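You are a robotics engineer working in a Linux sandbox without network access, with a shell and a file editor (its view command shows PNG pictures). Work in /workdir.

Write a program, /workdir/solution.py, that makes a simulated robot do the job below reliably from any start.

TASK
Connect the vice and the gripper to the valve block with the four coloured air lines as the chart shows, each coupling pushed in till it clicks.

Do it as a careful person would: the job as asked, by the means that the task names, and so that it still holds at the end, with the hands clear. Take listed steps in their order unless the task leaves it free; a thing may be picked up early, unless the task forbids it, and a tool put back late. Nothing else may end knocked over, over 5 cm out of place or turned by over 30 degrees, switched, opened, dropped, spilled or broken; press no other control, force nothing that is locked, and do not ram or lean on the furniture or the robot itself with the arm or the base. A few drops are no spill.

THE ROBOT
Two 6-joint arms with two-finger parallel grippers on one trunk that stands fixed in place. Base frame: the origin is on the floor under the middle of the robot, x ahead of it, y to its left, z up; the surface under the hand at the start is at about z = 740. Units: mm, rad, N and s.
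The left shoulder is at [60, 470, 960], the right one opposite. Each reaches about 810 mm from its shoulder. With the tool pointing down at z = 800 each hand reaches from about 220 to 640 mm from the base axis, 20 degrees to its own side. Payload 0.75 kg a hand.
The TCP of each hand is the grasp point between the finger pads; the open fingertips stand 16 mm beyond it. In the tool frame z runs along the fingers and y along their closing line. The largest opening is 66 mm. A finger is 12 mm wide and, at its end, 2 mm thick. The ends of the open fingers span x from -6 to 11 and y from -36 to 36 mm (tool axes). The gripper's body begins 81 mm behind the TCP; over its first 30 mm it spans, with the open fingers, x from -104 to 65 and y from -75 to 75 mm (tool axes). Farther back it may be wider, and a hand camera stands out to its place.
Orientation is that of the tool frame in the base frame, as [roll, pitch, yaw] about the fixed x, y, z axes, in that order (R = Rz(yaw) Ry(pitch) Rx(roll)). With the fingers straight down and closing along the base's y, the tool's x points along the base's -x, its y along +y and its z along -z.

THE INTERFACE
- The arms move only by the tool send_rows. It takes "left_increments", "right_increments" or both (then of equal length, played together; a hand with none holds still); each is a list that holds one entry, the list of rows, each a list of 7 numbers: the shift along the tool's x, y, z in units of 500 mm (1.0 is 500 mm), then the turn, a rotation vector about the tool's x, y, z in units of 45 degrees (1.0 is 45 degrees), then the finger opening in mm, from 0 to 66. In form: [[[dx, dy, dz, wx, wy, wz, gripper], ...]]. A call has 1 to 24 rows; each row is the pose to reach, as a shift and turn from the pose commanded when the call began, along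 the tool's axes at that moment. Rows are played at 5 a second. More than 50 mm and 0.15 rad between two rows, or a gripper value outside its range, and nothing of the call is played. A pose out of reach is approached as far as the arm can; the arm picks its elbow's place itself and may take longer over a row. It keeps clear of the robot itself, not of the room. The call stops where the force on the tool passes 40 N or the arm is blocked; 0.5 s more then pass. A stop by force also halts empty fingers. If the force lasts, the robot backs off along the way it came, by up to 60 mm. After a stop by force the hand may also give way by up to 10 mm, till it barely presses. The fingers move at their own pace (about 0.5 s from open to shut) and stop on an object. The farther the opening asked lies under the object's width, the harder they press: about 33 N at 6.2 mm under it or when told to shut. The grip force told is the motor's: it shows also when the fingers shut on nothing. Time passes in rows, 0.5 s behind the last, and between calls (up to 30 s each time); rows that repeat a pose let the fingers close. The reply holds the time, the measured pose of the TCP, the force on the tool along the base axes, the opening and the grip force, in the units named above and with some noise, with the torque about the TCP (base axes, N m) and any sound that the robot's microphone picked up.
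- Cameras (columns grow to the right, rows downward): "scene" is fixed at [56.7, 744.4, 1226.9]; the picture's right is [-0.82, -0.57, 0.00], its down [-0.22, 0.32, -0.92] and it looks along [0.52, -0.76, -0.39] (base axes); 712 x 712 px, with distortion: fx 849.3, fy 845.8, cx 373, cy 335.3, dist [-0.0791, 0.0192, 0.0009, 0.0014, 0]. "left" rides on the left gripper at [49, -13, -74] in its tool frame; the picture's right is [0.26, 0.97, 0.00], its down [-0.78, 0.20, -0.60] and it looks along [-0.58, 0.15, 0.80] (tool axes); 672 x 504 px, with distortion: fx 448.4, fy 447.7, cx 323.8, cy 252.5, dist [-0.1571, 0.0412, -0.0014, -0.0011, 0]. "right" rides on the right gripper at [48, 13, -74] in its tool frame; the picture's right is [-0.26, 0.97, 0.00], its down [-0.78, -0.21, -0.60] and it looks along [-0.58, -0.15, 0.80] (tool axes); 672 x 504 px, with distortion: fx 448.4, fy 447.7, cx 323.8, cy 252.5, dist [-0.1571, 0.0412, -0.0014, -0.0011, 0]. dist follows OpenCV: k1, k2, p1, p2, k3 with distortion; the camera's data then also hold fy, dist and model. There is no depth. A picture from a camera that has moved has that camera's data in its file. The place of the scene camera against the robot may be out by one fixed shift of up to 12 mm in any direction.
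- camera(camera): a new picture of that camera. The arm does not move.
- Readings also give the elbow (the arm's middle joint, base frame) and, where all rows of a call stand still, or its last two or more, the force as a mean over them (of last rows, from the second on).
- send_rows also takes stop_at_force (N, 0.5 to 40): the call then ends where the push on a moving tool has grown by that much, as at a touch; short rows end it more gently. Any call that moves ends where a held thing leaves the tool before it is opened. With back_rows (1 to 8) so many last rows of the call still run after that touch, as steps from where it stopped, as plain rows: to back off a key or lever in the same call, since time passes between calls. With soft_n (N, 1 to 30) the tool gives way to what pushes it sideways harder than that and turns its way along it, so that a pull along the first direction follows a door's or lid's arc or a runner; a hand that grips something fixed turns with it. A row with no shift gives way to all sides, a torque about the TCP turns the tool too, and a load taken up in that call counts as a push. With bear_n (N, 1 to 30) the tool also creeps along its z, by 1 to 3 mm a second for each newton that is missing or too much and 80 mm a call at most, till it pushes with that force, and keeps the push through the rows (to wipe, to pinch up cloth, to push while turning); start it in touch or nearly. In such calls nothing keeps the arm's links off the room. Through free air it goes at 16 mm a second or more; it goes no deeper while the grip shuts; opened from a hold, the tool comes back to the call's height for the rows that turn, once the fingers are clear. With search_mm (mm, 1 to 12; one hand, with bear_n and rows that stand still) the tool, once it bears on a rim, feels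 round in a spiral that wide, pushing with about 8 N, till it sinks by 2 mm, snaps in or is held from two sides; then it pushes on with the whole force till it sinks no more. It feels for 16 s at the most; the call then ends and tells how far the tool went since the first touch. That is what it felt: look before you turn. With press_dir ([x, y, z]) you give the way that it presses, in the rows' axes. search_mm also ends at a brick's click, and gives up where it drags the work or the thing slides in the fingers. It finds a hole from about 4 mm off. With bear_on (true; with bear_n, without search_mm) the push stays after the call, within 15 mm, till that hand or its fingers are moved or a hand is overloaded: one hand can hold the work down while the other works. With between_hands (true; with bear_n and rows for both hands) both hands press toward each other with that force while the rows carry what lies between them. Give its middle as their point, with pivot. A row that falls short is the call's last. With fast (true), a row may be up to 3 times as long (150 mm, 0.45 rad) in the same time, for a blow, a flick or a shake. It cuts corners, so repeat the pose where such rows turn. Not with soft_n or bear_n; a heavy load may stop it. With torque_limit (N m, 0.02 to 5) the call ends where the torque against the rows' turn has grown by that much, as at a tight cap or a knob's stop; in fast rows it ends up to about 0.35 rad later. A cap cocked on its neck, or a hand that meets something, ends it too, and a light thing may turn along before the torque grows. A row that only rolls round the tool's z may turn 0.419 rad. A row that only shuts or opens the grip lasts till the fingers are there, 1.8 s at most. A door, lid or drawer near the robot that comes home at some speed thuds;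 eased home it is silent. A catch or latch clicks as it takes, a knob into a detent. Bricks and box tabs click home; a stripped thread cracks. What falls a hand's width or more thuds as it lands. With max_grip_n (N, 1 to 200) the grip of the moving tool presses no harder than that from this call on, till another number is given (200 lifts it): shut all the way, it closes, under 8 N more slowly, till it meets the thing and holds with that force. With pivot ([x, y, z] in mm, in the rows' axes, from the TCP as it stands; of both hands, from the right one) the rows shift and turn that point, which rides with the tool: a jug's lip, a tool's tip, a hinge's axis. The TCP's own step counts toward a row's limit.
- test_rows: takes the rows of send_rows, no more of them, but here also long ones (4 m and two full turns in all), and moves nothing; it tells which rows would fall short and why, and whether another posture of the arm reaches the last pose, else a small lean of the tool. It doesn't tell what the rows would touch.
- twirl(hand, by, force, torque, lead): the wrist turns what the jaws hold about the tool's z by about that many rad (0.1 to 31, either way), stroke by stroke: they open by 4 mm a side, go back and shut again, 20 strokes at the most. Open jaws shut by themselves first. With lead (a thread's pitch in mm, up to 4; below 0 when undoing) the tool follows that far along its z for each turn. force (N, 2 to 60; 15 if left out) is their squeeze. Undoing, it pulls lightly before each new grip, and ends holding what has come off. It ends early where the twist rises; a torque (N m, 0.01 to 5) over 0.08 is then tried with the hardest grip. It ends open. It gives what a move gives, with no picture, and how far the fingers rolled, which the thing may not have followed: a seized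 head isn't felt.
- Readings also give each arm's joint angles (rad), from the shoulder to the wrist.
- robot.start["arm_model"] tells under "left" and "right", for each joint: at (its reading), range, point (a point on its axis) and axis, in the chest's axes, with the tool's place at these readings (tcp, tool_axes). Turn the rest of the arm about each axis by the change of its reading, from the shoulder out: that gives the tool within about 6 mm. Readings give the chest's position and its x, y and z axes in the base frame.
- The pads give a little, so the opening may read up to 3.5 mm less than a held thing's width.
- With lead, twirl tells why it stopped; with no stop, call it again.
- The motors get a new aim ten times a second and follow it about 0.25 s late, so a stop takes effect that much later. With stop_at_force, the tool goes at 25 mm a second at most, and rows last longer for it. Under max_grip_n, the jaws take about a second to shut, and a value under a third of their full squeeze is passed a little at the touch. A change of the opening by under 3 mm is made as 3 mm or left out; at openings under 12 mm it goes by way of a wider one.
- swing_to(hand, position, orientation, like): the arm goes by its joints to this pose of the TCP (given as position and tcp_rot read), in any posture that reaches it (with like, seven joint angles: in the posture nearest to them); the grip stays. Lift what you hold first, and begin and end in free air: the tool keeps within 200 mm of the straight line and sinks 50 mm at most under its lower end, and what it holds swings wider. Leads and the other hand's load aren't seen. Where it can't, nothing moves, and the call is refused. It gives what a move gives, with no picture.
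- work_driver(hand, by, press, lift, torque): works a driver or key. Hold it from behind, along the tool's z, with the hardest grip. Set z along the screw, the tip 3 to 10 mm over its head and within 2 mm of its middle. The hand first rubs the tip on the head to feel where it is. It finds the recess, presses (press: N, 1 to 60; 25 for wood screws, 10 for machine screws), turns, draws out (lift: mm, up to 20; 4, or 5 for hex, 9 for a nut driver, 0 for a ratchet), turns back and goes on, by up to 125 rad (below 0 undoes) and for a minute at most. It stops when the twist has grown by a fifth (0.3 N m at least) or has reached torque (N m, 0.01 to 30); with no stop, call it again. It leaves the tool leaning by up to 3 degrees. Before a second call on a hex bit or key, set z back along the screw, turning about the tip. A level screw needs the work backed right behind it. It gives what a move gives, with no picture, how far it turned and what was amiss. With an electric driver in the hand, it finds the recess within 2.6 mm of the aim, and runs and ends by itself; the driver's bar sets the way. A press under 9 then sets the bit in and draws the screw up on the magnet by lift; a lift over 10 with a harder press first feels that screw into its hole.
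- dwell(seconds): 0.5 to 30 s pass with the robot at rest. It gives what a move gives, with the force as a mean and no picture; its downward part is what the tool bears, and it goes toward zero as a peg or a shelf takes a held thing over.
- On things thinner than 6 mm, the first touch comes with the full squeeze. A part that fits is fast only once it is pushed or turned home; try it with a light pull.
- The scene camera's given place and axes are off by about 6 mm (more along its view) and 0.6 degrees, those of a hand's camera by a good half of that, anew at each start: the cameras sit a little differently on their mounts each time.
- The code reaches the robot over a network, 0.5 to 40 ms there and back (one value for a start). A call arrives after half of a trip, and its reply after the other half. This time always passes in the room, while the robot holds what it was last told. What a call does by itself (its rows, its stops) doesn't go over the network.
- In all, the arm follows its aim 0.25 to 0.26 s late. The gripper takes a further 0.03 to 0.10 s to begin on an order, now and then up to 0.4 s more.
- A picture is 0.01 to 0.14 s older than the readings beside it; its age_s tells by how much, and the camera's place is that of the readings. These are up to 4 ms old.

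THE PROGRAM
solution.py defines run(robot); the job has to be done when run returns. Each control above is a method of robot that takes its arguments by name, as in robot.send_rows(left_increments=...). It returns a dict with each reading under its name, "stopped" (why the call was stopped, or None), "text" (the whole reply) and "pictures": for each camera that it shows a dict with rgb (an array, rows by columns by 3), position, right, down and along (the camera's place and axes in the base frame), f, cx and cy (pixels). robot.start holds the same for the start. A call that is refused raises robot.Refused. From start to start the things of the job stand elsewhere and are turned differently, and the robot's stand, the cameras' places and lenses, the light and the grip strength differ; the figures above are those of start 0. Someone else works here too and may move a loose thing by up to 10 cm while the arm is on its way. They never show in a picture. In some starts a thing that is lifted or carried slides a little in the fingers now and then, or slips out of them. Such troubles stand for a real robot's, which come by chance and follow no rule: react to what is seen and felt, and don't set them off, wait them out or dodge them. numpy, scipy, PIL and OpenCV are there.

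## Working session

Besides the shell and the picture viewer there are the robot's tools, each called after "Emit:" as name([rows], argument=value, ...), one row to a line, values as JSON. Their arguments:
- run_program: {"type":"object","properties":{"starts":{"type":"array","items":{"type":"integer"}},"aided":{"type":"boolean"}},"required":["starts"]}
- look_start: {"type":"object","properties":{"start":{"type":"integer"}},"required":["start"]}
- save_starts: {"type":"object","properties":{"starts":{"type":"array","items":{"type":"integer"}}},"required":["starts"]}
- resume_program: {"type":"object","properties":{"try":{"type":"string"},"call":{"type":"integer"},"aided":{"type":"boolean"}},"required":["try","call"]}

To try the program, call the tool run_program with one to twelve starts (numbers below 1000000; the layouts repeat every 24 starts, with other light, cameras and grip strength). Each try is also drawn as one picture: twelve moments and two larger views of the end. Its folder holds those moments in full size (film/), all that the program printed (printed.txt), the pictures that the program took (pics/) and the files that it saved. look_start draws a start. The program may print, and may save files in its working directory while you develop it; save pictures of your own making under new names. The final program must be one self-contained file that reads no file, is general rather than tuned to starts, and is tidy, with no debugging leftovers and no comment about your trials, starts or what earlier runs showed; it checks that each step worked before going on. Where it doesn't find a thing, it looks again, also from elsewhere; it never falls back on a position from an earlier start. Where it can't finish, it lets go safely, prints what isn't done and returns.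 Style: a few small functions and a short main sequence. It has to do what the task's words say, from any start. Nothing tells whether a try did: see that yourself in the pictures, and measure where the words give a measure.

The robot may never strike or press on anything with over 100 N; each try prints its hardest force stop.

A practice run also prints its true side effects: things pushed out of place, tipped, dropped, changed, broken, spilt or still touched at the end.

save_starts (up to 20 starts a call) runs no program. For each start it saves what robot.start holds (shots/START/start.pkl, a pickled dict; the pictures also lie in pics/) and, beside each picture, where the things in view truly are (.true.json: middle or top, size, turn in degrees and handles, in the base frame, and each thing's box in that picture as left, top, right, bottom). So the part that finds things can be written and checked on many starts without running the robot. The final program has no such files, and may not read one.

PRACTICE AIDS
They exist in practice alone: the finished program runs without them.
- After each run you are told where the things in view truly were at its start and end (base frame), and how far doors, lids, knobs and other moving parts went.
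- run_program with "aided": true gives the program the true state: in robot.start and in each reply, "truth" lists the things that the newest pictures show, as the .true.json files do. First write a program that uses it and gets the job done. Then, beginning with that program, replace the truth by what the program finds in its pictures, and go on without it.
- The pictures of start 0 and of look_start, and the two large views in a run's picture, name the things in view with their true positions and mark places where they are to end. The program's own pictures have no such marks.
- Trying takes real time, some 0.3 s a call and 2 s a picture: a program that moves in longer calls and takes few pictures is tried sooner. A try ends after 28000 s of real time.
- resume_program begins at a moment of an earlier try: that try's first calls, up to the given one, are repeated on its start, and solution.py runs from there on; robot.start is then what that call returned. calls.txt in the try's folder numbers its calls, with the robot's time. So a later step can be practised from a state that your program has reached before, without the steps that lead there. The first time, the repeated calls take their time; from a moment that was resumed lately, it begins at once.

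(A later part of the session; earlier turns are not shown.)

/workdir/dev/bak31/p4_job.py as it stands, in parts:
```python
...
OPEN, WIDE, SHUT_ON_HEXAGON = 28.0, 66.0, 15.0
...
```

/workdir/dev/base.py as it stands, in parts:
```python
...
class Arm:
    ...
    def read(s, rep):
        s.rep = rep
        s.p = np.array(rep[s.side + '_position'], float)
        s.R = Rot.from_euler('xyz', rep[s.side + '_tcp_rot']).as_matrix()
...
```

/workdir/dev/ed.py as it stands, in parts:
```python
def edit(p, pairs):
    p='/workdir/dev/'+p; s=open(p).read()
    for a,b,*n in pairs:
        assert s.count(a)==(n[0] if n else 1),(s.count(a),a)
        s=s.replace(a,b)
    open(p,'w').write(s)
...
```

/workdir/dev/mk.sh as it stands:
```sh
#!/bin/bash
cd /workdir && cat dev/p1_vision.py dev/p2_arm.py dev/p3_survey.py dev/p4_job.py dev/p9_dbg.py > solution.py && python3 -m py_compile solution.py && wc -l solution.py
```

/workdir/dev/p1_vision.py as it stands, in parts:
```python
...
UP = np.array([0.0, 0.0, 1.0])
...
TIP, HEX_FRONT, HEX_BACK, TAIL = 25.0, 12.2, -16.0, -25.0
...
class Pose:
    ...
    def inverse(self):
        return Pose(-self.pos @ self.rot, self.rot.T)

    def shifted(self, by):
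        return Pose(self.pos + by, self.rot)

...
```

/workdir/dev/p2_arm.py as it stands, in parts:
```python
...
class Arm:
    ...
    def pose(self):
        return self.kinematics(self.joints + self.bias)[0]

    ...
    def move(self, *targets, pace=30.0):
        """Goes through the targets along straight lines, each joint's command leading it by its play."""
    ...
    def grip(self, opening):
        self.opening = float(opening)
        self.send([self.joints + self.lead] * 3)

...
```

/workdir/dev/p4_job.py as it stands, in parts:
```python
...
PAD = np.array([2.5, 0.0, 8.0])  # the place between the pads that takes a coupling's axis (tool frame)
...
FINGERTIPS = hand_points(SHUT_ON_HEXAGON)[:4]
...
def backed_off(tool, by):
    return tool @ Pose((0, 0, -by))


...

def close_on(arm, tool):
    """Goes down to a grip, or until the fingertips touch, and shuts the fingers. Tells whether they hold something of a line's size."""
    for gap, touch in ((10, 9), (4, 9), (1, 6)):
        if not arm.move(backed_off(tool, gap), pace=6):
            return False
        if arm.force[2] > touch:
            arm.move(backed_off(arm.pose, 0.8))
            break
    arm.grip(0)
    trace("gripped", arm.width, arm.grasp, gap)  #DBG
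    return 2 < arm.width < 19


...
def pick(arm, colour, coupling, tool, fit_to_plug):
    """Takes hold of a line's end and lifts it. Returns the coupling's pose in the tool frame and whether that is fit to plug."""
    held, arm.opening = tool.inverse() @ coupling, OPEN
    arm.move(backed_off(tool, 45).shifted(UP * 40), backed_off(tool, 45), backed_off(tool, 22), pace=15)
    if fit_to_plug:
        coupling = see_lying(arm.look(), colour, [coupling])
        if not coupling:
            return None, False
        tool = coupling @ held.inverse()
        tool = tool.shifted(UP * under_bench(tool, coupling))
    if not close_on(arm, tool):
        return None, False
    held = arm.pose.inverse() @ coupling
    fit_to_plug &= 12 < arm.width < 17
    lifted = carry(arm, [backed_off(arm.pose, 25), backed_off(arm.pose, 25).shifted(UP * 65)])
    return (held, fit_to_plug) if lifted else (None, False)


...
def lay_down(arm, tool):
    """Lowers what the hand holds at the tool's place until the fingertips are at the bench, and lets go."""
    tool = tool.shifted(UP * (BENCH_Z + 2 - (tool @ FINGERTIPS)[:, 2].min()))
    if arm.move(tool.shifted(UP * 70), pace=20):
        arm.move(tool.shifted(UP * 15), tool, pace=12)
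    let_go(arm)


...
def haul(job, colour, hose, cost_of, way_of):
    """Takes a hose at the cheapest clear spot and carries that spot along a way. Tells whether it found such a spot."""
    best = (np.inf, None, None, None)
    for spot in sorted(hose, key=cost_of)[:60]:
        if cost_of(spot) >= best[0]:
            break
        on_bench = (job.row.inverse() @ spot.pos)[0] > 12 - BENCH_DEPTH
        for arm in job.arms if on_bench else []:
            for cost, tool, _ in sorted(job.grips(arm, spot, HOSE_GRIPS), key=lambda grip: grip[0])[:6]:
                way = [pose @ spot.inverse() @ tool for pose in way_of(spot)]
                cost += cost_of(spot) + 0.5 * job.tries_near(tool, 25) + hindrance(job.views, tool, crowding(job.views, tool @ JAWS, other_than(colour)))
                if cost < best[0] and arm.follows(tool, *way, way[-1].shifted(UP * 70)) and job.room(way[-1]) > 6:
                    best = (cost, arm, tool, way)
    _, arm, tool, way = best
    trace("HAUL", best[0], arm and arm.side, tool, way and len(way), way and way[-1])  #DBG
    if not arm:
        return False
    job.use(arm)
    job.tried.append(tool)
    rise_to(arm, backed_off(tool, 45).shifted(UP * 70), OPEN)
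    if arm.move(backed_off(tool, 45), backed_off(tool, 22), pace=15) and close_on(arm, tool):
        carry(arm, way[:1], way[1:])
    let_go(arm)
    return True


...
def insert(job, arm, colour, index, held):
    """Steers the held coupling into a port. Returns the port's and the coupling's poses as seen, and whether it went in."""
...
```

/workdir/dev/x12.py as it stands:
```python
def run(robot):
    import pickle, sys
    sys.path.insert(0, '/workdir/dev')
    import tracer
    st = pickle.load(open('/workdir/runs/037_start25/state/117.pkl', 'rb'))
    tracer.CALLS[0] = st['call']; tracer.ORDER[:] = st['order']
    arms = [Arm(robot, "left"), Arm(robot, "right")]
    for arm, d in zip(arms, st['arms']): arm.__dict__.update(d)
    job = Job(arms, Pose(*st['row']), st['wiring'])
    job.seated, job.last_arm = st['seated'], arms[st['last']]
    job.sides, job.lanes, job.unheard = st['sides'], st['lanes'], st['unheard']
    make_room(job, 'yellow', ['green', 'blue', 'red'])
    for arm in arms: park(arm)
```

```bash
cd /workdir && python3 - <<'E'
import glob,re,numpy as np
for f in sorted(glob.glob('runs/037_start*/log.txt')+glob.glob('runs/040_start*/log.txt')):
    L=open(f).read().split('\n')
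    for i,l in enumerate(L):
        if l.startswith('HAUL') and 'None' not in l:
            j=next((k for k in range(i,i+16) if L[k].startswith('gripped')),None)
            if j is None: continue
            w=float(L[j].split()[1])
            prev=[x for x in L[j-3:j]]
            def s(m):
                e=re.search(r'\[(.*?)\] \[(.*?)\] err \[(.*?)\].*F\[(.*?)\] w(.*)',m)
                return f"z{e[1].split()[2]} e{e[3].split()[2]} F{e[4].split()[2]}" if e else ''
            e=re.search(r'\[(.*?)\] \[(.*?)\] err',L[j-1])
            if e: print(f[5:16],'MISS' if w<2 else '    ',w,L[j].split()[3],l.split()[2],e[1],'|',e[2],'|',[s(p) for p in prev])
E
```

```text
037_start25      5.0 1 left 491. 378. 760. | -0.  0. 18. | ['z759. e0.2 F5.5', 'z756. e2.9 F17.9', 'z760. e-0.2 F-2.3']
037_start25      5.0 1 right  505. -346.  759. | -6. -0. 18. | ['z759. e-0.8 F4.3', 'z756. e1.9 F9.1', 'z759. e-0.6 F-4.1']
037_start25      5.0 4 left 284. 150. 763. | -65. -12.  18. | ['z766. e-0. F3.6', 'z760. e1.9 F13.9', 'z763. e-0.6 F-4.1']
037_start25      3.5 4 right  327. -147.  764. | 172. -12.  18. | ['z766. e-0. F2.8', 'z760. e2.5 F11.8', 'z764. e-0.4 F-3.7']
037_start25      3.5 4 right  294. -145.  763. | -12.  12.  18. | ['z766. e1.1 F3.3', 'z760. e2.1 F17.1', 'z763. e-0.7 F-4.7']
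037_start25      4.5 4 left 278.  35. 763. |   7. -12.  18. | ['z766. e3.3 F3.1', 'z760. e2.3 F9.7', 'z763. e-0.8 F-1.7']
037_start25 MISS 0.0 1 right 446.  39. 764. |  0. 12. 18. | ['z760. e2.4 F7.6', 'z758. e5.4 F7.', 'z764. e-0.8 F4.6']
037_start25 MISS 0.0 4 right 440.  42. 764. | -2. 12. 18. | ['z766. e1.2 F3.4', 'z760. e2.5 F9.5', 'z764. e-0.7 F-1.6']
037_start25 MISS 1.5 1 left 414.  46. 763. |   3. -12.  18. | ['z760. e2.3 F7.', 'z758. e5. F16.', 'z763. e-0.7 F4.2']
037_start25 MISS 0.0 4 left 469.  49. 766. |  -3. -24.  18. | ['z766. e-0.1 F4.6', 'z761. e4.1 F9.8', 'z766. e-0.7 F-1.6']
037_start25 MISS 1.2 1 left 410.  44. 764. | -178.   12.   18. | ['z760. e2.7 F7.3', 'z758. e5.4 F13.4', 'z764. e-0.8 F3.6']
037_start25 MISS 0.0 1 left 472.  44. 765. |  -2. -24.  18. | ['z761. e4. F6.1', 'z758. e6.4 F17.', 'z765. e-0.5 F4.6']
037_start25 MISS 0.0 4 left 450.  49. 766. | -182.   24.   18. | ['z766. e1.8 F2.9', 'z761. e4. F10.8', 'z766. e-0.5 F-0.5']
037_start25 MISS 0.0 1 right 439.  39. 763. | -0. 12. 18. | ['z760. e2.3 F7.1', 'z758. e5.1 F11.4', 'z763. e-0.8 F3.3']
037_start25      3.5 1 right 287.  57. 762. | -19.  -0.  18. | ['z759. e2.4 F7.8', 'z756. e5. F17.7', 'z762. e-0.6 F3.4']
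037_start25      2.8 4 right 318. -57. 764. | 142. -12.  18. | ['z766. e0.8 F3.5', 'z760. e3. F10.5', 'z764. e-0.4 F-2.6']
037_start25      2.5 1 left 294. -39. 763. | -25.  12.  18. | ['z760. e2.5 F5.8', 'z758. e5.1 F13.6', 'z763. e-0.5 F0.2']
037_start25 MISS 0.0 4 right 275. -11. 769. | -14.  13.  18. | ['z766. e4.8 F6.6', 'z760. e7.8 F13.8', 'z769. e0.2 F4.3']
037_start25      2.2 1 right 306. -31. 765. | 154. -12.  18. | ['z760. e3.2 F7.9', 'z758. e6.3 F21.2', 'z765. e-0.7 F6.8']
037_start29 MISS 0.0 4 left 531. 337. 764. | -119.   12.   18. | ['z766. e0.6 F2.9', 'z760. e2.5 F10.4', 'z764. e-0.7 F-1.8']
037_start29      4.4 1 right  417. -271.  760. | 21.  0. 18. | ['z759. e1.1 F4.1', 'z756. e3. F13.8', 'z760. e-0.7 F-3.4']
037_start29      5.1 1 left 310. 352. 759. | -37.   0.  10. | ['z758. e0.6 F3.2', 'z755. e2.9 F25.2', 'z759. e-0.7 F-2.']
037_start29      4.5 1 left 530. 349. 763. |  60. -12.  18. | ['z760. e2.1 F8.4', 'z758. e4.5 F19.9', 'z763. e-0.8 F8.']
037_start30      5.0 1 left 332. 275. 761. | 13. -0. 18. | ['z759. e1.2 F4.2', 'z756. e3.8 F23.9', 'z761. e-0.4 F-0.8']
037_start30      5.0 1 right  514. -304.  758. |  8. -0. 18. | ['z759. e1.1 F2.7', 'z756. e1.4 F7.3', 'z758. e-0.7 F-4.7']
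037_start30      4.9 4 left 286. 270. 760. | -65.  -0.  18. | ['z765. e0.3 F3.8', 'z759. e0.8 F13.9', 'z760. e0.1 F-3.2']
037_start30      4.7 1 left 286. 110. 764. | -153.   12.   18. | ['z760. e2.4 F8.7', 'z758. e5.3 F21.1', 'z764. e-0.7 F9.4']
037_start33      5.0 1 left 465. 365. 760. | -4. -0. 18. | ['z759. e0.2 F5.1', 'z756. e2.8 F12.9', 'z760. e-0.2 F-3.5']
037_start33      5.3 1 right  373. -235.  760. | -5.  0. 18. | ['z759. e0.8 F8.8', 'z756. e3.5 F20.9', 'z760. e-0.5 F-0.7']
037_start33      5.0 1 left 352. 387. 759. | -21.  -0.  11. | ['z758. e0.3 F4.', 'z755. e2.7 F17.4', 'z759. e-0.6 F-4.']
037_start42      5.2 1 left 421. 322. 760. |  8.  0. 18. | ['z759. e0.6 F7.5', 'z756. e3.2 F20.2', 'z760. e-0.6 F0.3']
037_start42      4.9 1 right  403. -318.  760. | -7. -0. 18. | ['z759. e0.2 F3.', 'z756. e2.7 F15.4', 'z760. e-0.6 F-4.']
037_start42      4.9 4 left 256. 333. 760. | -123.   -0.   18. | ['z765. e1.1 F2.4', 'z759. e0.6 F13.8', 'z760. e0.9 F-5.5']
037_start42 MISS 0.0 1 right 427.  36. 765. | -7. 24. 18. | ['z761. e3.9 F9.', 'z758. e6.5 F17.', 'z765. e-0.4 F0.4']
037_start46      5.0 4 left 317. 241. 761. | 30. -0. 18. | ['z765. e-0.2 F4.', 'z759. e1.6 F9.2', 'z761. e1.4 F-6.2']
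037_start46      5.2 4 right  400. -343.  761. | -9.  0. 18. | ['z765. e-0.2 F3.2', 'z759. e1. F13.8', 'z761. e-0.4 F-5.3']
037_start46      5.0 4 right  285. -394.  760. | -129.   -0.   18. | ['z765. e-0.5 F2.7', 'z759. e0.7 F9.3', 'z760. e1. F-6.5']
037_start68      4.5 1 left 332. 287. 760. | 17.  0. 18. | ['z759. e0.6 F6.5', 'z756. e3.3 F27.3', 'z760. e-0.6 F1.7']
037_start68      5.0 1 right  491. -312.  761. | -6.  0. 18. | ['z759. e1.7 F8.5', 'z756. e4.5 F20.8', 'z761. e-0.5 F7.']
037_start68      5.3 4 left 421. 269. 761. | -18.  -0.  18. | ['z765. e0. F3.2', 'z759. e1.4 F10.8', 'z761. e-0.2 F-4.5']
037_start71      4.9 1 left 523. 306. 761. |  1. -0. 18. | ['z759. e1.4 F8.5', 'z756. e4.1 F19.4', 'z761. e-0.2 F-0.3']
037_start71      4.6 1 right  364. -335.  760. | -28.   0.  18. | ['z759. e1. F2.7', 'z756. e3.4 F10.8', 'z760. e-0.8 F-5.9']
037_start71      4.9 1 left 404. 325. 760. | -6.  0. 18. | ['z759. e1.1 F8.1', 'z756. e3.6 F25.2', 'z760. e-0.2 F0.4']
040_start45      4.9 1 right  294. -321.  759. | -43.  -0.  18. | ['z759. e-0.5 F3.4', 'z756. e2.2 F14.7', 'z759. e0.1 F-4.8']
040_start45      4.9 4 left 379. 409. 761. |  7. -0. 18. | ['z765. e0.1 F4.4', 'z759. e1.3 F19.3', 'z761. e-0.4 F-2.7']
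040_start45      4.8 4 left 294. 293. 761. | -19.  -0.  18. | ['z765. e0.6 F3.5', 'z759. e1. F13.6', 'z761. e1. F-3.9']
040_start45 MISS 0.0 4 right  260. -270.  762. | 65. 12. 18. | ['z766. e0.7 F3.7', 'z760. e1. F17.4', 'z762. e0.4 F-5.1']
040_start45      5.1 1 left 268. 290. 761. | 40. -0. 18. | ['z759. e1.6 F9.', 'z756. e4.3 F33.7', 'z761. e-0.8 F8.5']
040_start45      4.9 1 right  266. -242.  759. | -104.    0.   18. | ['z759. e0. F2.7', 'z756. e2.4 F11.7', 'z759. e0.4 F-4.7']
040_start49      5.1 1 left 489. 377. 758. | -10.  -0.  18. | ['z759. e0.3 F3.1', 'z756. e1.1 F10.3', 'z758. e-0.5 F-4.9']
040_start49      5.3 1 right  511. -351.  757. | -3.  0. 18. | ['z759. e0.2 F4.', 'z756. e0.3 F6.5', 'z757. e-0.6 F-4.9']
040_start49      5.1 4 left 279. 149. 762. | -64. -12.  18. | ['z766. e1. F4.1', 'z760. e0.6 F9.6', 'z762. e-0.4 F-4.4']
040_start49      5.3 1 right  286. -344.  760. | -130.  -12.   10. | ['z760. e0.1 F7.7', 'z757. e2.7 F19.6', 'z760. e-0.6 F-0.1']
040_start49      5.1 1 left 328. 221. 758. |  2.  0. 18. | ['z759. e-0.3 F3.1', 'z756. e1.6 F11.6', 'z758. e-0.3 F-4.5']
040_start49      5.1 1 left 278. 127. 761. |   3. -12.  18. | ['z760. e0.9 F3.8', 'z758. e3.1 F18.', 'z761. e-0.4 F-2.']
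040_start50      5.1 1 right  467. -290.  761. | -12.   0.  18. | ['z759. e0.9 F4.3', 'z756. e3.7 F15.5', 'z761. e-0.5 F1.3']
040_start50      4.6 4 left 296. 393. 764. | 22. 12. 18. | ['z766. e1.3 F3.4', 'z760. e2.6 F22.5', 'z764. e-0.4 F2.7']
040_start50      5.1 4 left 401. 316. 761. | -9.  0. 18. | ['z765. e-0.5 F4.4', 'z759. e1.3 F13.8', 'z761. e-0.6 F-4.5']
040_start50      4.8 4 left 246. 466. 762. | 127.   0.  25. | ['z765. e0.1 F3.6', 'z759. e1.7 F17.7', 'z762. e-0. F-5.5']
040_start50      5.1 4 left 415. 576. 761. | -5.  0. 10. | ['z764. e1.2 F3.3', 'z758. e1.8 F11.3', 'z761. e-0.5 F-5.9']
040_start50      5.1 4 left 261. 591. 764. | -66. -12.  18. | ['z766. e0.2 F3.2', 'z760. e3.1 F18.9', 'z764. e-0.6 F2.7']
040_start54      5.0 4 left 332. 273. 761. |  5. -0. 18. | ['z765. e0. F3.9', 'z759. e1.1 F10.2', 'z761. e0.7 F-4.9']
040_start54      5.0 1 right  513. -305.  759. |  7. -0. 18. | ['z759. e1.3 F2.9', 'z756. e1.8 F6.9', 'z759. e-0.7 F-3.']
040_start54      5.0 4 left 292. 255. 764. | -54. -12.  18. | ['z766. e0. F2.3', 'z760. e2.8 F21.1', 'z764. e-0.6 F-6.4']
040_start54      5.0 4 left 304. 331. 762. | -133.    0.   18. | ['z765. e0.8 F2.9', 'z759. e1.9 F16.', 'z762. e-0.8 F-4.3']
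040_start54      4.7 4 left 285. 111. 763. |  22. -12.  18. | ['z766. e-0. F4.4', 'z760. e2.1 F10.', 'z763. e-0.8 F-5.7']
040_start54      4.3 4 left 288. 125. 764. | -171.   12.   18. | ['z766. e-0.2 F3.1', 'z760. e2.7 F14.1', 'z764. e0.4 F-2.6']
040_start58 MISS 0.0 4 right  460. -263.  763. | -13.  12.  18. | ['z766. e0.7 F2.8', 'z760. e2. F11.', 'z763. e-0.6 F-4.6']
040_start58      5.0 1 left 449. 459. 760. | 14. -0. 18. | ['z759. e0.6 F2.7', 'z756. e3. F15.5', 'z760. e-0.4 F-1.6']
040_start58      4.2 4 left 237. 504. 762. | 162.  12.  18. | ['z766. e0.3 F3.3', 'z760. e1.1 F9.1', 'z762. e0.6 F-5.9']
040_start58 MISS 0.0 4 right  451. -264.  763. | -25.  12.  18. | ['z766. e0.3 F3.5', 'z760. e2.3 F13.4', 'z763. e-0.6 F-3.']
040_start58      5.3 1 left 327. 495. 759. | 130.  -0.  18. | ['z759. e0.5 F3.4', 'z756. e2.5 F20.', 'z759. e-0.5 F-1.5']
040_start58 MISS 0.0 4 right  436. -254.  764. | -59.  12.  18. | ['z766. e0.4 F3.4', 'z760. e2.5 F11.6', 'z764. e-0.6 F-3.3']
040_start58      5.0 1 right  479. -262.  763. |  58. -12.  18. | ['z760. e2.1 F8.2', 'z758. e4.5 F18.9', 'z763. e-0.5 F3.8']
040_start58      4.8 4 right 267. 147. 769. | 123. -24.  18. | ['z766. e2. F4.3', 'z761. e7.4 F12.1', 'z769. e-0.7 F2.7']
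040_start64      5.2 1 left 480. 410. 760. |  1. -0. 18. | ['z759. e0.2 F6.4', 'z756. e2.9 F18.5', 'z760. e-0.7 F0.2']
040_start64      5.2 1 left 391. 349. 760. | -32.  -0.  18. | ['z759. e0.8 F3.7', 'z756. e2.7 F22.4', 'z760. e-0.6 F-2.9']
040_start64      5.2 1 right  445. -316.  756. | 14.  0. 18. | ['z765. e-0.5 F3.3', 'z759. e0.8 F2.9', 'z756. e1. F5.9']
040_start64 MISS 0.0 4 left 294. 120. 763. | -153.   12.   18. | ['z766. e-0.2 F3.6', 'z760. e2.2 F13.', 'z763. e-0.5 F-2.7']
040_start64 MISS 0.0 4 left 296. 125. 763. |  24. -12.  18. | ['z766. e0.6 F3.2', 'z760. e2.1 F17.5', 'z763. e-0.7 F-2.']
040_start64 MISS 0.0 4 left 296. 133. 763. | -156.   12.   18. | ['z766. e-0.1 F4.1', 'z760. e2. F13.1', 'z763. e-0.4 F-3.7']
040_start64 MISS 0.0 4 left 298. 134. 763. |   5. -12.  18. | ['z766. e-0.4 F3.', 'z760. e2.3 F14.5', 'z763. e-0.5 F-4.3']
040_start64      4.8 4 left 301.  64. 764. | -78. -12.  18. | ['z766. e0. F2.5', 'z760. e2.4 F10.3', 'z764. e-0.6 F-2.7']
040_start67      4.8 1 left 402. 386. 758. |  1.  0. 18. | ['z759. e-0.1 F4.8', 'z756. e0.7 F8.6', 'z758. e0.2 F-4.9']
040_start67 MISS 0.0 4 left 310. 322. 761. | -25. -12.  18. | ['z766. e-0.2 F1.6', 'z760. e0.3 F9.8', 'z761. e3.1 F-3.5']
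040_start67      5.0 1 right  433. -306.  760. | 20. -0. 10. | ['z758. e0.9 F7.', 'z755. e3.8 F25.1', 'z760. e-0.8 F5.8']
040_start67      4.8 1 left 282. 315. 759. | -133.   -0.   18. | ['z759. e-0.5 F3.', 'z756. e2. F10.8', 'z759. e0.8 F-4.8']
040_start67      4.5 1 left 241. 111. 763. | -151.   12.   18. | ['z760. e1.7 F3.', 'z758. e4.7 F19.3', 'z763. e-0.8 F-1.2']
040_start73      5.2 1 left 495. 377. 759. | -12.  -0.  18. | ['z759. e-0.1 F5.4', 'z756. e2.3 F15.3', 'z759. e-0.5 F2.7']
040_start73      5.2 1 right  513. -353.  758. | -9.  0. 18. | ['z759. e0.6 F1.7', 'z756. e1.6 F10.4', 'z758. e-0.6 F-3.2']
040_start73      4.8 4 left 282. 155. 763. | -62. -12.  18. | ['z766. e-0.7 F3.7', 'z760. e1.7 F12.', 'z763. e-0.6 F-3.4']
040_start73 MISS 0.0 1 right  294. -343.  762. | -124.  -12.   18. | ['z760. e1. F6.2', 'z758. e3.3 F20.7', 'z762. e-0. F-1.2']
040_start73      5.2 1 left 327. 222. 759. | 15. -0. 18. | ['z759. e-0.1 F5.9', 'z756. e2.5 F16.3', 'z759. e-0.6 F0.']
040_start73      4.8 1 right  295. -334.  759. | -116.    0.   18. | ['z759. e0.5 F2.7', 'z756. e2.3 F16.9', 'z759. e-0.4 F-4.7']
040_start73      4.8 1 left 282.  -5. 763. | -131.   12.   18. | ['z760. e2.2 F7.2', 'z758. e4.7 F18.2', 'z763. e-0.7 F1.6']
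```

```bash
cd /workdir && mkdir -p dev/bak40 && cp dev/p*.py dev/bak40/ && python3 - <<'E'
import sys
sys.path.insert(0,'/workdir/dev'); from ed import *
edit('dev/p4_job.py', [
('''def close_on(arm, tool):
    """Goes down to a grip, or until the fingertips touch, and shuts the fingers. Tells whether they hold something of a line's size."""
    for gap, touch in ((10, 9), (4, 9), (1, 6)):
        if not arm.move(backed_off(tool, gap), pace=6):
            return False
        if arm.force[2] > touch:
            arm.move(backed_off(arm.pose, 0.8))
            break
    arm.grip(0)
''','''def close_on(arm, tool, bare_hose=False):
    """Goes down to a grip, or until the fingertips touch, and shuts the fingers. Tells whether they hold something of a line's size."""
    for gap, touch in ((10, 9), (4, 9), (2.5, 9), (1, 6)):
        if not arm.move(backed_off(tool, gap), pace=6):
            return False
        if arm.force[2] > touch:
            arm.move(backed_off(arm.pose, 0.8))
            break
    slope = abs(tool.rot[2, 1])
    if bare_hose and slope > 0.1:  # the lower fingertip of a rolled hand rises as it closes, and would pass over the hose
        arm.grip(SHUT_ON_HEXAGON - 2)
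        arm.move(arm.pose.shifted(-UP * slope * (OPEN - arm.opening) / 2))
    arm.grip(0)
'''),
('''    if not close_on(arm, tool):
        return None, False''','''    if not close_on(arm, tool, bare_hose=(coupling.inverse() @ tool @ PAD)[0] < TAIL - 5):
        return None, False'''),
('''pace=15) and close_on(arm, tool):
        carry''','''pace=15) and close_on(arm, tool, bare_hose=True):
        carry'''),
('''BENCH_Z + 2 - (tool @ FINGERTIPS)''','''BENCH_Z + 4 - (tool @ FINGERTIPS)'''),
('''until the fingertips are at the bench, and lets go''','''until the fingertips are just over the bench, and lets go'''),
])
E
dev/mk.sh
```

```text
1444 solution.pyTraceback (most recent call last):
  File "<stdin>", line 3, in <module>
  File "/workdir/dev/ed.py", line 2, in edit
    p='/workdir/dev/'+p; s=open(p).read()
                           ~~~~^^^
FileNotFoundError: [Errno 2] No such file or directory: '/workdir/dev/dev/p4_job.py'
```

Emit:
run_program(starts=[82,88,53,80,59,63,91,92,70,95,97,78])

```text
start 82: the program ran to its end; ended at 1054 s after 628 calls; force stops 0; side effects: none; picture: runs/041_start82/film.png
truly, at the start (base frame, mm): blue air line middle [440.0, 350.0, 744.0]; blue coupling middle [393.0, 213.0, 747.0], turned 55.0 degrees; blue coupling middle [441.0, 205.0, 747.0], turned 94.0 degrees; yellow air line middle [375.0, -40.0, 747.0]; yellow coupling middle [395.0, 105.0, 747.0], turned -10.0 degrees; yellow coupling middle [445.0, 85.0, 748.0], turned -104.0 degrees; red air line middle [455.0, -151.0, 744.0]; red coupling middle [396.0, -16.0, 747.0], turned 96.0 degrees; red coupling middle [472.0, -7.0, 747.0], turned 138.0 degrees; green air line middle [249.0, 399.0, 744.0]; green coupling middle [268.0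, 257.0, 747.0], turned 158.0 degrees; green coupling middle [314.0, 271.0, 747.0], turned 139.0 degrees
truly, at the end (base frame, mm): blue air line middle [353.0, 155.0, 765.0]; blue coupling middle [483.0, 40.0, 782.0], turned 91.0 degrees; blue coupling middle [483.0, 276.0, 782.0], turned 90.0 degrees; yellow air line middle [354.0, 204.0, 764.0]; yellow coupling middle [483.0, 324.0, 782.0], turned 90.0 degrees; yellow coupling middle [483.0, 80.0, 782.0], turned -87.0 degrees; red air line middle [355.0, -1.0, 763.0]; red coupling middle [483.0, 120.0, 782.0], turned 89.0 degrees; red coupling middle [483.0, -124.0, 782.0], turned 94.0 degrees; green air line middle [354.0, 41.0, 762.0]; green coupling middle [483.0, -76.0, 782.0], turned -91.0 degrees; green coupling middle [483.0, 160.0, 782.0], turned 92.0 degrees
All eight couplings clicked home.

start 88: the program ran to its end; ended at 930 s after 572 calls; force stops 0; side effects: none; picture: runs/041_start88/film.png
truly, at the start (base frame, mm): blue air line middle [475.0, 300.0, 744.0]; blue coupling middle [455.0, 157.0, 747.0], turned 66.0 degrees; blue coupling middle [503.0, 159.0, 747.0], turned 105.0 degrees; yellow air line middle [436.0, -106.0, 744.0]; yellow coupling middle [413.0, 37.0, 747.0], turned 36.0 degrees; yellow coupling middle [462.0, 35.0, 747.0], turned 115.0 degrees; red air line middle [424.0, -211.0, 745.0]; red coupling middle [395.0, -72.0, 747.0], turned 5.0 degrees; red coupling middle [426.0, -68.0, 747.0], turned -77.0 degrees; green air line middle [356.0, 248.0, 744.0]; green coupling middle [302.0, 114.0, 747.0], turned 96.0 degrees; green coupling middle [349.0, 104.0, 747.0], turned 65.0 degrees
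truly, at the end (base frame, mm): blue air line middle [403.0, 55.0, 764.0]; blue coupling middle [533.0, -60.0, 782.0], turned -100.0 degrees; blue coupling middle [533.0, 176.0, 782.0], turned 91.0 degrees; yellow air line middle [404.0, 102.0, 762.0]; yellow coupling middle [533.0, 224.0, 782.0], turned 89.0 degrees; yellow coupling middle [533.0, -20.0, 782.0], turned -87.0 degrees; red air line middle [405.0, -100.0, 765.0]; red coupling middle [533.0, 20.0, 782.0], turned 90.0 degrees; red coupling middle [533.0, -224.0, 782.0], turned 89.0 degrees; green air line middle [404.0, -57.0, 762.0]; green coupling middle [533.0, -176.0, 782.0], turned -92.0 degrees; green coupling middle [533.0, 60.0, 782.0], turned 92.0 degrees
All eight couplings clicked home.

start 53: the program ran to its end; ended at 1198 s after 702 calls; force stops 0; side effects: none; picture: runs/041_start53/film.png
truly, at the start (base frame, mm): blue air line middle [523.0, 277.0, 744.0]; blue coupling middle [424.0, 174.0, 747.0], turned 46.0 degrees; blue coupling middle [463.0, 145.0, 747.0], turned 45.0 degrees; yellow air line middle [423.0, -314.0, 744.0]; yellow coupling middle [384.0, -175.0, 747.0], turned 42.0 degrees; yellow coupling middle [431.0, -170.0, 747.0], turned 118.0 degrees; red air line middle [407.0, -174.0, 746.0]; red coupling middle [397.0, -33.0, 747.0], turned 38.0 degrees; red coupling middle [445.0, -36.0, 747.0], turned 99.0 degrees; green air line middle [305.0, 253.0, 744.0]; green coupling middle [305.0, 110.0, 747.0], turned 125.0 degrees; green coupling middle [353.0, 118.0, 747.0], turned 88.0 degrees
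truly, at the end (base frame, mm): blue air line middle [403.0, 55.0, 764.0]; blue coupling middle [533.0, -60.0, 782.0], turned 118.0 degrees; blue coupling middle [533.0, 176.0, 782.0], turned 91.0 degrees; yellow air line middle [404.0, 102.0, 762.0]; yellow coupling middle [533.0, 224.0, 782.0], turned -85.0 degrees; yellow coupling middle [533.0, -20.0, 782.0], turned 86.0 degrees; red air line middle [403.0, -100.0, 768.0]; red coupling middle [533.0, 20.0, 782.0], turned -89.0 degrees; red coupling middle [533.0, -224.0, 782.0], turned 86.0 degrees; green air line middle [404.0, -57.0, 762.0]; green coupling middle [533.0, -176.0, 782.0], turned -98.0 degrees; green coupling middle [533.0, 60.0, 782.0], turned 103.0 degrees
All eight couplings clicked home.

start 80: the program ran to its end; ended at 1110 s after 673 calls; force stops 0; side effects: none; picture: runs/041_start80/film.png
truly, at the start (base frame, mm): blue air line middle [431.0, 375.0, 744.0]; blue coupling middle [422.0, 231.0, 747.0], turned 71.0 degrees; blue coupling middle [470.0, 236.0, 747.0], turned 109.0 degrees; yellow air line middle [353.0, -106.0, 747.0]; yellow coupling middle [298.0, 27.0, 748.0], turned -95.0 degrees; yellow coupling middle [349.0, 39.0, 748.0], turned -98.0 degrees; red air line middle [337.0, -66.0, 745.0]; red coupling middle [409.0, 59.0, 747.0], turned 24.0 degrees; red coupling middle [449.0, 25.0, 748.0], turned -129.0 degrees; green air line middle [374.0, 309.0, 744.0]; green coupling middle [333.0, 184.0, 747.0], turned 26.0 degrees; green coupling middle [376.0, 162.0, 747.0], turned 84.0 degrees
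truly, at the end (base frame, mm): blue air line middle [403.0, 155.0, 765.0]; blue coupling middle [533.0, 40.0, 782.0], turned 93.0 degrees; blue coupling middle [533.0, 276.0, 782.0], turned 91.0 degrees; yellow air line middle [404.0, 201.0, 764.0]; yellow coupling middle [533.0, 80.0, 782.0], turned 102.0 degrees; yellow coupling middle [533.0, 324.0, 782.0], turned 91.0 degrees; red air line middle [405.0, 2.0, 763.0]; red coupling middle [533.0, 120.0, 782.0], turned -87.0 degrees; red coupling middle [533.0, -124.0, 782.0], turned 88.0 degrees; green air line middle [405.0, 32.0, 765.0]; green coupling middle [533.0, -76.0, 782.0], turned -90.0 degrees
All eight couplings clicked home.

start 59: the program ran to its end; ended at 1166 s after 682 calls; force stops 0; side effects: none; picture: runs/041_start59/film.png
truly, at the start (base frame, mm): blue air line middle [517.0, 280.0, 746.0]; blue coupling middle [434.0, 168.0, 747.0], turned 92.0 degrees; blue coupling middle [474.0, 141.0, 747.0], turned 23.0 degrees; yellow air line middle [413.0, -304.0, 745.0]; yellow coupling middle [383.0, -163.0, 748.0], turned -86.0 degrees; yellow coupling middle [432.0, -160.0, 747.0], turned 150.0 degrees; red air line middle [380.0, -168.0, 744.0]; red coupling middle [429.0, -33.0, 747.0], turned 64.0 degrees; red coupling middle [471.0, -57.0, 747.0], turned 83.0 degrees; green air line middle [377.0, 187.0, 744.0]; green coupling middle [337.0, 49.0, 747.0], turned 99.0 degrees; green coupling middle [385.0, 44.0, 747.0], turned 73.0 degrees
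truly, at the end (base frame, mm): blue air line middle [401.0, 54.0, 765.0]; blue coupling middle [533.0, -60.0, 782.0], turned -115.0 degrees; blue coupling middle [533.0, 176.0, 782.0], turned 90.0 degrees; yellow air line middle [404.0, 102.0, 765.0]; yellow coupling middle [533.0, 224.0, 782.0], turned -88.0 degrees; yellow coupling middle [533.0, -20.0, 782.0], turned 90.0 degrees; red air line middle [406.0, -100.0, 768.0]; red coupling middle [533.0, 20.0, 782.0], turned -87.0 degrees; red coupling middle [533.0, -224.0, 782.0], turned 102.0 degrees; green air line middle [404.0, -56.0, 762.0]; green coupling middle [533.0, -176.0, 782.0], turned -90.0 degrees; green coupling middle [533.0, 60.0, 782.0], turned -90.0 degrees
All eight couplings clicked home.

start 63: the program ran to its end; ended at 1360 s after 764 calls; force stops 0; side effects: none; picture: runs/041_start63/film.png
truly, at the start (base frame, mm): blue air line middle [487.0, 197.0, 745.0]; blue coupling middle [423.0, 72.0, 747.0], turned 10.0 degrees; blue coupling middle [467.0, 52.0, 747.0], turned 73.0 degrees; yellow air line middle [293.0, -219.0, 744.0]; yellow coupling middle [302.0, -75.0, 747.0], turned 6.0 degrees; yellow coupling middle [349.0, -85.0, 747.0], turned 52.0 degrees; red air line middle [508.0, -248.0, 744.0]; red coupling middle [429.0, -130.0, 747.0], turned 115.0 degrees; red coupling middle [471.0, -108.0, 747.0], turned 126.0 degrees; green air line middle [424.0, 111.0, 744.0]; green coupling middle [401.0, -31.0, 747.0], turned 108.0 degrees; green coupling middle [449.0, -30.0, 747.0], turned 77.0 degrees
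truly, at the end (base frame, mm): blue air line middle [402.0, 59.0, 768.0]; blue coupling middle [533.0, -60.0, 782.0], turned -91.0 degrees; blue coupling middle [533.0, 176.0, 782.0], turned 91.0 degrees; yellow air line middle [409.0, 90.0, 763.0]; yellow coupling middle [533.0, 224.0, 782.0], turned -89.0 degrees; yellow coupling middle [533.0, -20.0, 782.0], turned -87.0 degrees; red air line middle [404.0, -96.0, 777.0]; red coupling middle [533.0, 20.0, 782.0], turned -89.0 degrees; red coupling middle [533.0, -224.0, 782.0], turned -90.0 degrees; green air line middle [416.0, -65.0, 769.0]; green coupling middle [533.0, 60.0, 782.0], turned 94.0 degrees; green coupling middle [533.0, -176.0, 782.0], turned 90.0 degrees
All eight couplings clicked home.

start 91: the program ran to its end; ended at 1105 s after 655 calls; force stops 0; side effects: none; picture: runs/041_start91/film.png
truly, at the start (base frame, mm): blue air line middle [420.0, 272.0, 745.0]; blue coupling middle [418.0, 132.0, 747.0], turned -138.0 degrees; blue coupling middle [454.0, 135.0, 749.0], turned -71.0 degrees; yellow air line middle [384.0, -111.0, 744.0]; yellow coupling middle [378.0, 33.0, 747.0], turned 22.0 degrees; yellow coupling middle [425.0, 28.0, 747.0], turned 113.0 degrees; red air line middle [397.0, -212.0, 747.0]; red coupling middle [348.0, -77.0, 748.0], turned -80.0 degrees; red coupling middle [393.0, -68.0, 748.0], turned -80.0 degrees; green air line middle [296.0, 213.0, 744.0]; green coupling middle [262.0, 71.0, 747.0], turned 71.0 degrees; green coupling middle [309.0, 72.0, 747.0], turned 97.0 degrees
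truly, at the end (base frame, mm): blue air line middle [353.0, 56.0, 763.0]; blue coupling middle [483.0, -60.0, 782.0], turned -79.0 degrees; blue coupling middle [483.0, 176.0, 782.0], turned 92.0 degrees; yellow air line middle [355.0, 103.0, 763.0]; yellow coupling middle [483.0, 224.0, 782.0], turned -87.0 degrees; yellow coupling middle [483.0, -20.0, 782.0], turned -90.0 degrees; red air line middle [355.0, -102.0, 766.0]; red coupling middle [483.0, 20.0, 782.0], turned 89.0 degrees; red coupling middle [483.0, -224.0, 782.0], turned 43.0 degrees; green air line middle [354.0, -58.0, 762.0]; green coupling middle [483.0, -176.0, 782.0], turned -169.0 degrees; green coupling middle [483.0, 60.0, 782.0], turned 92.0 degrees
All eight couplings clicked home.

start 92: the program ran to its end; ended at 1167 s after 688 calls; force stops 0; side effects: none; picture: runs/041_start92/film.png
truly, at the start (base frame, mm): blue air line middle [375.0, 188.0, 747.0]; blue coupling middle [412.0, 44.0, 748.0], turned -125.0 degrees; blue coupling middle [475.0, 82.0, 748.0], turned -56.0 degrees; yellow air line middle [359.0, -222.0, 744.0]; yellow coupling middle [318.0, -84.0, 747.0], turned 47.0 degrees; yellow coupling middle [366.0, -78.0, 747.0], turned 120.0 degrees; red air line middle [486.0, -203.0, 744.0]; red coupling middle [447.0, -65.0, 747.0], turned 102.0 degrees; red coupling middle [495.0, -60.0, 747.0], turned 99.0 degrees; green air line middle [391.0, 151.0, 745.0]; green coupling middle [306.0, 33.0, 748.0], turned -118.0 degrees; green coupling middle [354.0, 13.0, 747.0], turned 44.0 degrees
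truly, at the end (base frame, mm): blue air line middle [402.0, 59.0, 763.0]; blue coupling middle [533.0, -60.0, 782.0], turned -91.0 degrees; blue coupling middle [533.0, 176.0, 782.0], turned -91.0 degrees; yellow air line middle [404.0, 105.0, 764.0]; yellow coupling middle [533.0, 224.0, 782.0], turned -83.0 degrees; yellow coupling middle [533.0, -20.0, 782.0], turned -86.0 degrees; red air line middle [405.0, -99.0, 764.0]; red coupling middle [533.0, 20.0, 782.0], turned 91.0 degrees; red coupling middle [533.0, -224.0, 782.0], turned -76.0 degrees; green air line middle [421.0, -61.0, 771.0]; green coupling middle [533.0, -176.0, 782.0], turned 88.0 degrees; green coupling middle [533.0, 60.0, 782.0], turned 62.0 degrees
All eight couplings clicked home.

start 70: the program ran to its end; ended at 949 s after 580 calls; force stops 0; side effects: none; picture: runs/041_start70/film.png
truly, at the start (base frame, mm): blue air line middle [369.0, 150.0, 748.0]; blue coupling middle [428.0, 17.0, 748.0], turned -60.0 degrees; blue coupling middle [461.0, 41.0, 748.0], turned -59.0 degrees; yellow air line middle [271.0, -293.0, 744.0]; yellow coupling middle [302.0, -152.0, 747.0], turned 111.0 degrees; red air line middle [420.0, -235.0, 744.0]; red coupling middle [421.0, -91.0, 747.0], turned 86.0 degrees; red coupling middle [468.0, -100.0, 747.0], turned 83.0 degrees; green air line middle [360.0, 99.0, 745.0]; green coupling middle [284.0, -24.0, 747.0], turned -17.0 degrees; green coupling middle [329.0, -40.0, 747.0], turned -15.0 degrees
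truly, at the end (base frame, mm): blue air line middle [353.0, -42.0, 762.0]; blue coupling middle [483.0, -160.0, 782.0], turned -94.0 degrees; blue coupling middle [483.0, 76.0, 782.0], turned 92.0 degrees; yellow air line middle [354.0, 3.0, 765.0]; yellow coupling middle [483.0, 124.0, 782.0], turned -89.0 degrees; yellow coupling middle [483.0, -120.0, 782.0], turned 88.0 degrees; red air line middle [355.0, -202.0, 766.0]; red coupling middle [483.0, -80.0, 782.0], turned 90.0 degrees; red coupling middle [483.0, -324.0, 782.0], turned -90.0 degrees; green air line middle [354.0, -158.0, 761.0]; green coupling middle [483.0, -276.0, 782.0], turned -94.0 degrees; green coupling middle [483.0, -40.0, 782.0], turned 121.0 degrees
All eight couplings clicked home.

start 95: the program ran to its end; ended at 1180 s after 685 calls; force stops 0; side effects: none; picture: runs/041_start95/film.png
truly, at the start (base frame, mm): blue air line middle [496.0, 200.0, 744.0]; blue coupling middle [431.0, 73.0, 747.0], turned 59.0 degrees; blue coupling middle [476.0, 56.0, 747.0], turned 61.0 degrees; yellow air line middle [351.0, -303.0, 745.0]; yellow coupling middle [315.0, -162.0, 747.0], turned 43.0 degrees; yellow coupling middle [347.0, -163.0, 748.0], turned -75.0 degrees; red air line middle [394.0, -236.0, 745.0]; red coupling middle [423.0, -97.0, 747.0], turned -18.0 degrees; red coupling middle [469.0, -111.0, 747.0], turned -7.0 degrees; green air line middle [386.0, 223.0, 744.0]; green coupling middle [332.0, 90.0, 747.0], turned 95.0 degrees; green coupling middle [379.0, 79.0, 747.0], turned 64.0 degrees
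truly, at the end (base frame, mm): blue air line middle [406.0, 55.0, 767.0]; blue coupling middle [533.0, -60.0, 782.0], turned -112.0 degrees; blue coupling middle [533.0, 176.0, 782.0], turned -91.0 degrees; yellow air line middle [404.0, 101.0, 764.0]; yellow coupling middle [533.0, 224.0, 782.0], turned -89.0 degrees; yellow coupling middle [533.0, -20.0, 782.0], turned 89.0 degrees; red air line middle [405.0, -106.0, 764.0]; red coupling middle [533.0, 20.0, 782.0], turned -89.0 degrees; red coupling middle [533.0, -224.0, 782.0], turned -72.0 degrees; green air line middle [404.0, -57.0, 762.0]; green coupling middle [533.0, -176.0, 782.0], turned -95.0 degrees; green coupling middle [533.0, 60.0, 782.0], turned 94.0 degrees
All eight couplings clicked home.

start 97: the program ran to its end; ended at 1231 s after 726 calls; force stops 0; side effects: none; picture: runs/041_start97/film.png
truly, at the start (base frame, mm): blue air line middle [466.0, 274.0, 744.0]; blue coupling middle [399.0, 146.0, 747.0], turned 46.0 degrees; blue coupling middle [445.0, 131.0, 747.0], turned 85.0 degrees; yellow air line middle [291.0, -245.0, 744.0]; yellow coupling middle [306.0, -101.0, 747.0], turned -10.0 degrees; yellow coupling middle [352.0, -114.0, 747.0], turned 11.0 degrees; red air line middle [499.0, -247.0, 744.0]; red coupling middle [449.0, -113.0, 747.0], turned 107.0 degrees; red coupling middle [496.0, -104.0, 747.0], turned 104.0 degrees; green air line middle [271.0, 114.0, 742.0]; green coupling middle [326.0, -19.0, 747.0], turned -136.0 degrees; green coupling middle [367.0, 7.0, 747.0], turned -155.0 degrees
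truly, at the end (base frame, mm): blue air line middle [403.0, 53.0, 765.0]; blue coupling middle [533.0, -60.0, 782.0], turned -88.0 degrees; blue coupling middle [533.0, 176.0, 782.0], turned 90.0 degrees; yellow air line middle [404.0, 102.0, 763.0]; yellow coupling middle [533.0, 224.0, 782.0], turned -87.0 degrees; yellow coupling middle [533.0, -20.0, 782.0], turned 87.0 degrees; red air line middle [413.0, -92.0, 776.0]; red coupling middle [533.0, 20.0, 782.0], turned 88.0 degrees; red coupling middle [533.0, -224.0, 782.0], turned 94.0 degrees; green air line middle [404.0, -56.0, 762.0]; green coupling middle [533.0, -176.0, 782.0], turned -90.0 degrees; green coupling middle [533.0, 60.0, 782.0], turned -92.0 degrees
All eight couplings clicked home.

start 78: the program ran to its end; ended at 1139 s after 677 calls; force stops 0; side effects: none; picture: runs/041_start78/film.png
truly, at the start (base frame, mm): blue air line middle [375.0, 177.0, 744.0]; blue coupling middle [416.0, 38.0, 747.0], turned 75.0 degrees; blue coupling middle [458.0, 59.0, 747.0], turned 128.0 degrees; yellow air line middle [332.0, -287.0, 744.0]; yellow coupling middle [299.0, -146.0, 747.0], turned 43.0 degrees; yellow coupling middle [347.0, -143.0, 747.0], turned 117.0 degrees; red air line middle [484.0, -207.0, 744.0]; red coupling middle [412.0, -83.0, 747.0], turned 117.0 degrees; red coupling middle [456.0, -66.0, 747.0], turned 114.0 degrees; green air line middle [278.0, 226.0, 743.0]; green coupling middle [326.0, 91.0, 747.0], turned -144.0 degrees; green coupling middle [361.0, 110.0, 747.0], turned -159.0 degrees
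truly, at the end (base frame, mm): blue air line middle [403.0, 56.0, 765.0]; blue coupling middle [533.0, -60.0, 782.0], turned -161.0 degrees; blue coupling middle [533.0, 176.0, 782.0], turned 94.0 degrees; yellow air line middle [405.0, 102.0, 761.0]; yellow coupling middle [533.0, 224.0, 782.0], turned -88.0 degrees; yellow coupling middle [533.0, -20.0, 782.0], turned 87.0 degrees; red air line middle [405.0, -102.0, 766.0]; red coupling middle [533.0, 20.0, 782.0], turned -88.0 degrees; red coupling middle [533.0, -224.0, 782.0], turned 88.0 degrees; green air line middle [404.0, -57.0, 762.0]; green coupling middle [533.0, -176.0, 782.0], turned -97.0 degrees; green coupling middle [533.0, 60.0, 782.0], turned -98.0 degrees
All eight couplings clicked home.
```

```bash
cd /workdir && python3 dev/an.py '041_start80' | cut -c1-400; python3 - <<'E'
import cv2,glob
fs=sorted(glob.glob('runs/041_start80/film/*'));print(fs[-4:])
im=cv2.imread('runs/041_start80/film.png');print(im.shape)
a=cv2.imread(fs[-1]); print(a.shape)
h,w=a.shape[:2]
c=cv2.resize(a[int(h*.4):int(h*.8),int(w*.35):int(w*.95)],None,fx=3,fy=3,interpolation=cv2.INTER_CUBIC)
cv2.imwrite('v/a.png',c)
E
python3 dev/an.py '041_*' | grep -v "^@[0-9]* p[0-9]*$" | grep "=====\|w0\|\[\|B H\|FAIL\|R[0-9]" | cut -c1-260
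```

```text
===== 041_start80
@35 p14 yrgb in-r H(-3.17,r) w5 as-b H(0.0,l) w5 as-g H(0.03,l) w5 as-rx H(0.96,r) w5
@138 p34 r yellow 311,-28,140>vO/None c0.44 w13 put0.79
@155 p37 l yellow 381,103,40>vO/0 c0.0 w15 f f... *. OK
@198 p46 l yellow 409,68,-60>C/0 c0.0 w15 f. *. OK
@226 p52
@237 p56 r red 513,-219,70>B/None c0.0 w15 put0.61
@254 p59 r red 515,-168,-20>gC/0 c0.0 w15 f. *. OK
@284 p65 l red 443,53,40>B/0 c0.01 w15 f *. OK
@312 p71
@323 p75 l green 307,454,-120>gO/None c0.0 w15 put0.92
@339 p78 l green 330,249,54>A/0 c1.19! w6 put0.34
@361 p81 l green 411,200,10>A/0 c0.0 w15 f *. OK
@392 p88 r green 432,-57,-62>gO/0 c0.0 w15 f. *. OK
@424 p95
@435 p99 l blue 432,394,-80>D/-6 c0.04 w15 [thud] [slip] fast
@449 p102 l blue 435,385,-84>D/-6 c0.05 w15 f. *. OK
@477 p108 l blue 518,323,28>vC/0 c1.44! w0
@500 p113 l blue 516,328,30>vC/0 c1.5! w5 put0.34
@526 p118 l blue 404,420,72>vC/0 c0.0 w15 f... *. OK
@558 p124 kO w13.... kC w13.... kA w15.... kB w15.... kC w15.... kD w15.... kO w15.... kC w15....
['runs/041_start80/film/08_660s.png', 'runs/041_start80/film/09_816s.png', 'runs/041_start80/film/10_953s.png', 'runs/041_start80/film/11_1110s.png']
(1000, 1280, 3)
(400, 640, 3)
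===== 041_start53
@46 p18 ygbr as-b H(0.12,l) w5 as-rx H(0.12,r) w4 in-g H(-3.46,l) w0 in-g H(-3.09,l) w5 as-g H(0.06,l) w5
@446 p101 [thud] l blue 480,280,60>vC/0 c0.0 w15 f. *. OK
===== 041_start59
@343 p79 l blue 486,208,30>vC/0 c0.82 w13 f.... R5 R13... *. OK
@488 p109 r red 442,-167,-32>gC/0 c1.96! [slip] w0
@507 p112 r red 442,-166,-30>gC/0 c3.07! B H(inf,N) H(inf,N) H(5.56,r) w5
===== 041_start63
@40 p16 ygbr as-bx H(0.01,l) w5 as-r H(0.12,r) w5 as-g H(0.03,l) w5 in-y H(-3.36,r) w5 as-bx H(0.01,l) w5 as-gx H(0.13,l) w5 [slip] fast as-bx H(0.13,l) w5 as-gx H(0.5,l) w5
@598 p129 r red 422,-160,-44>gC/0 c1.42! w6 [slip] fast
===== 041_start70
@253 p59 r blue 412,-30,-30>D/0 c0.0 w15 [slip] fast
===== 041_start78
@343 p80 l blue 469,227,38>vC/0 c1.35! w0
@361 p83 l blue 466,226,38>vC/0 c2.69 w14 put0.29 FAIL
@460 p106 r red 428,-294,90>B/None c0.0 w15 put0.45 FAIL
@512 p117 r red 458,-176,-30>gC/0 c2.41! w13 put0.17 [thud] [slip]
===== 041_start80
@435 p99 l blue 432,394,-80>D/-6 c0.04 w15 [thud] [slip] fast
@477 p108 l blue 518,323,28>vC/0 c1.44! w0
===== 041_start82
@37 p15 yrgb as-rx H(0.15,r) w5 [hed as far as the arm can: row 2 (row 2: the arm can't take that pose from this posture; short by 13.0 mm and 0.017 rad)] as-b H(0.03,l) w5 in-g H(-3.53,l) w5 as-g H(0.14,l) w5
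@485 p111 [thud] l blue 411,377,56>vC/0 c0.0 w15 f *. OK
===== 041_start88
@351 p82 [thud] l blue 465,278,60>vC/0 c0.0 w15 f. *. OK
===== 041_start91
@233 p54 l green 382,210,36>A/0 c3.34 B H(2.41,r) [reach, approached as far as the arm can: row 1 (row 1: the arm would meet the robot's body; short by 5.0 mm and 0.0 rad)]
@261 p61 l green 383,210,36>A/0 c3.42! B H(2.04,r) w0
===== 041_start92
@377 p86 l blue 500,232,34>vC/0 c4.49! B H(4.51,r) [reach, approached as far as the arm can: row 5 (row 5: the arm would meet the robot's body; short by 5.0 mm and 0.0 rad)]
@403 p93 l blue 500,232,34>vC/0 c4.67! B H(5.14,l) w5
@450 p102 l blue 417,165,42>vC/0 c0.19 w15 put0.29 FAIL
===== 041_start95
@377 p86 l blue 481,218,40>vC/0 c3.18! B H(2.36,l) w4
@501 p114 r red 430,-168,-40>gC/0 c1.34! w0
===== 041_start97
@352 p81 l blue 448,297,-80>D/None c0.19 w14 [slip] fast
@444 p100 [thud] l blue 462,293,58>vC/0 c0.0 w15 f.... *. OK
@487 p110 r red 450,-288,90>B/None c0.0 w15 put0.62 FAIL
@549 p123 r red 470,-183,-30>gC/0 c3.48 B H(inf,N) H(inf,N) H(inf,N) H(inf,N) H(inf,N) H(inf,N) H(inf,N) H(inf,N) H(inf,N) H(inf,N) H(2.32,r) w5
```

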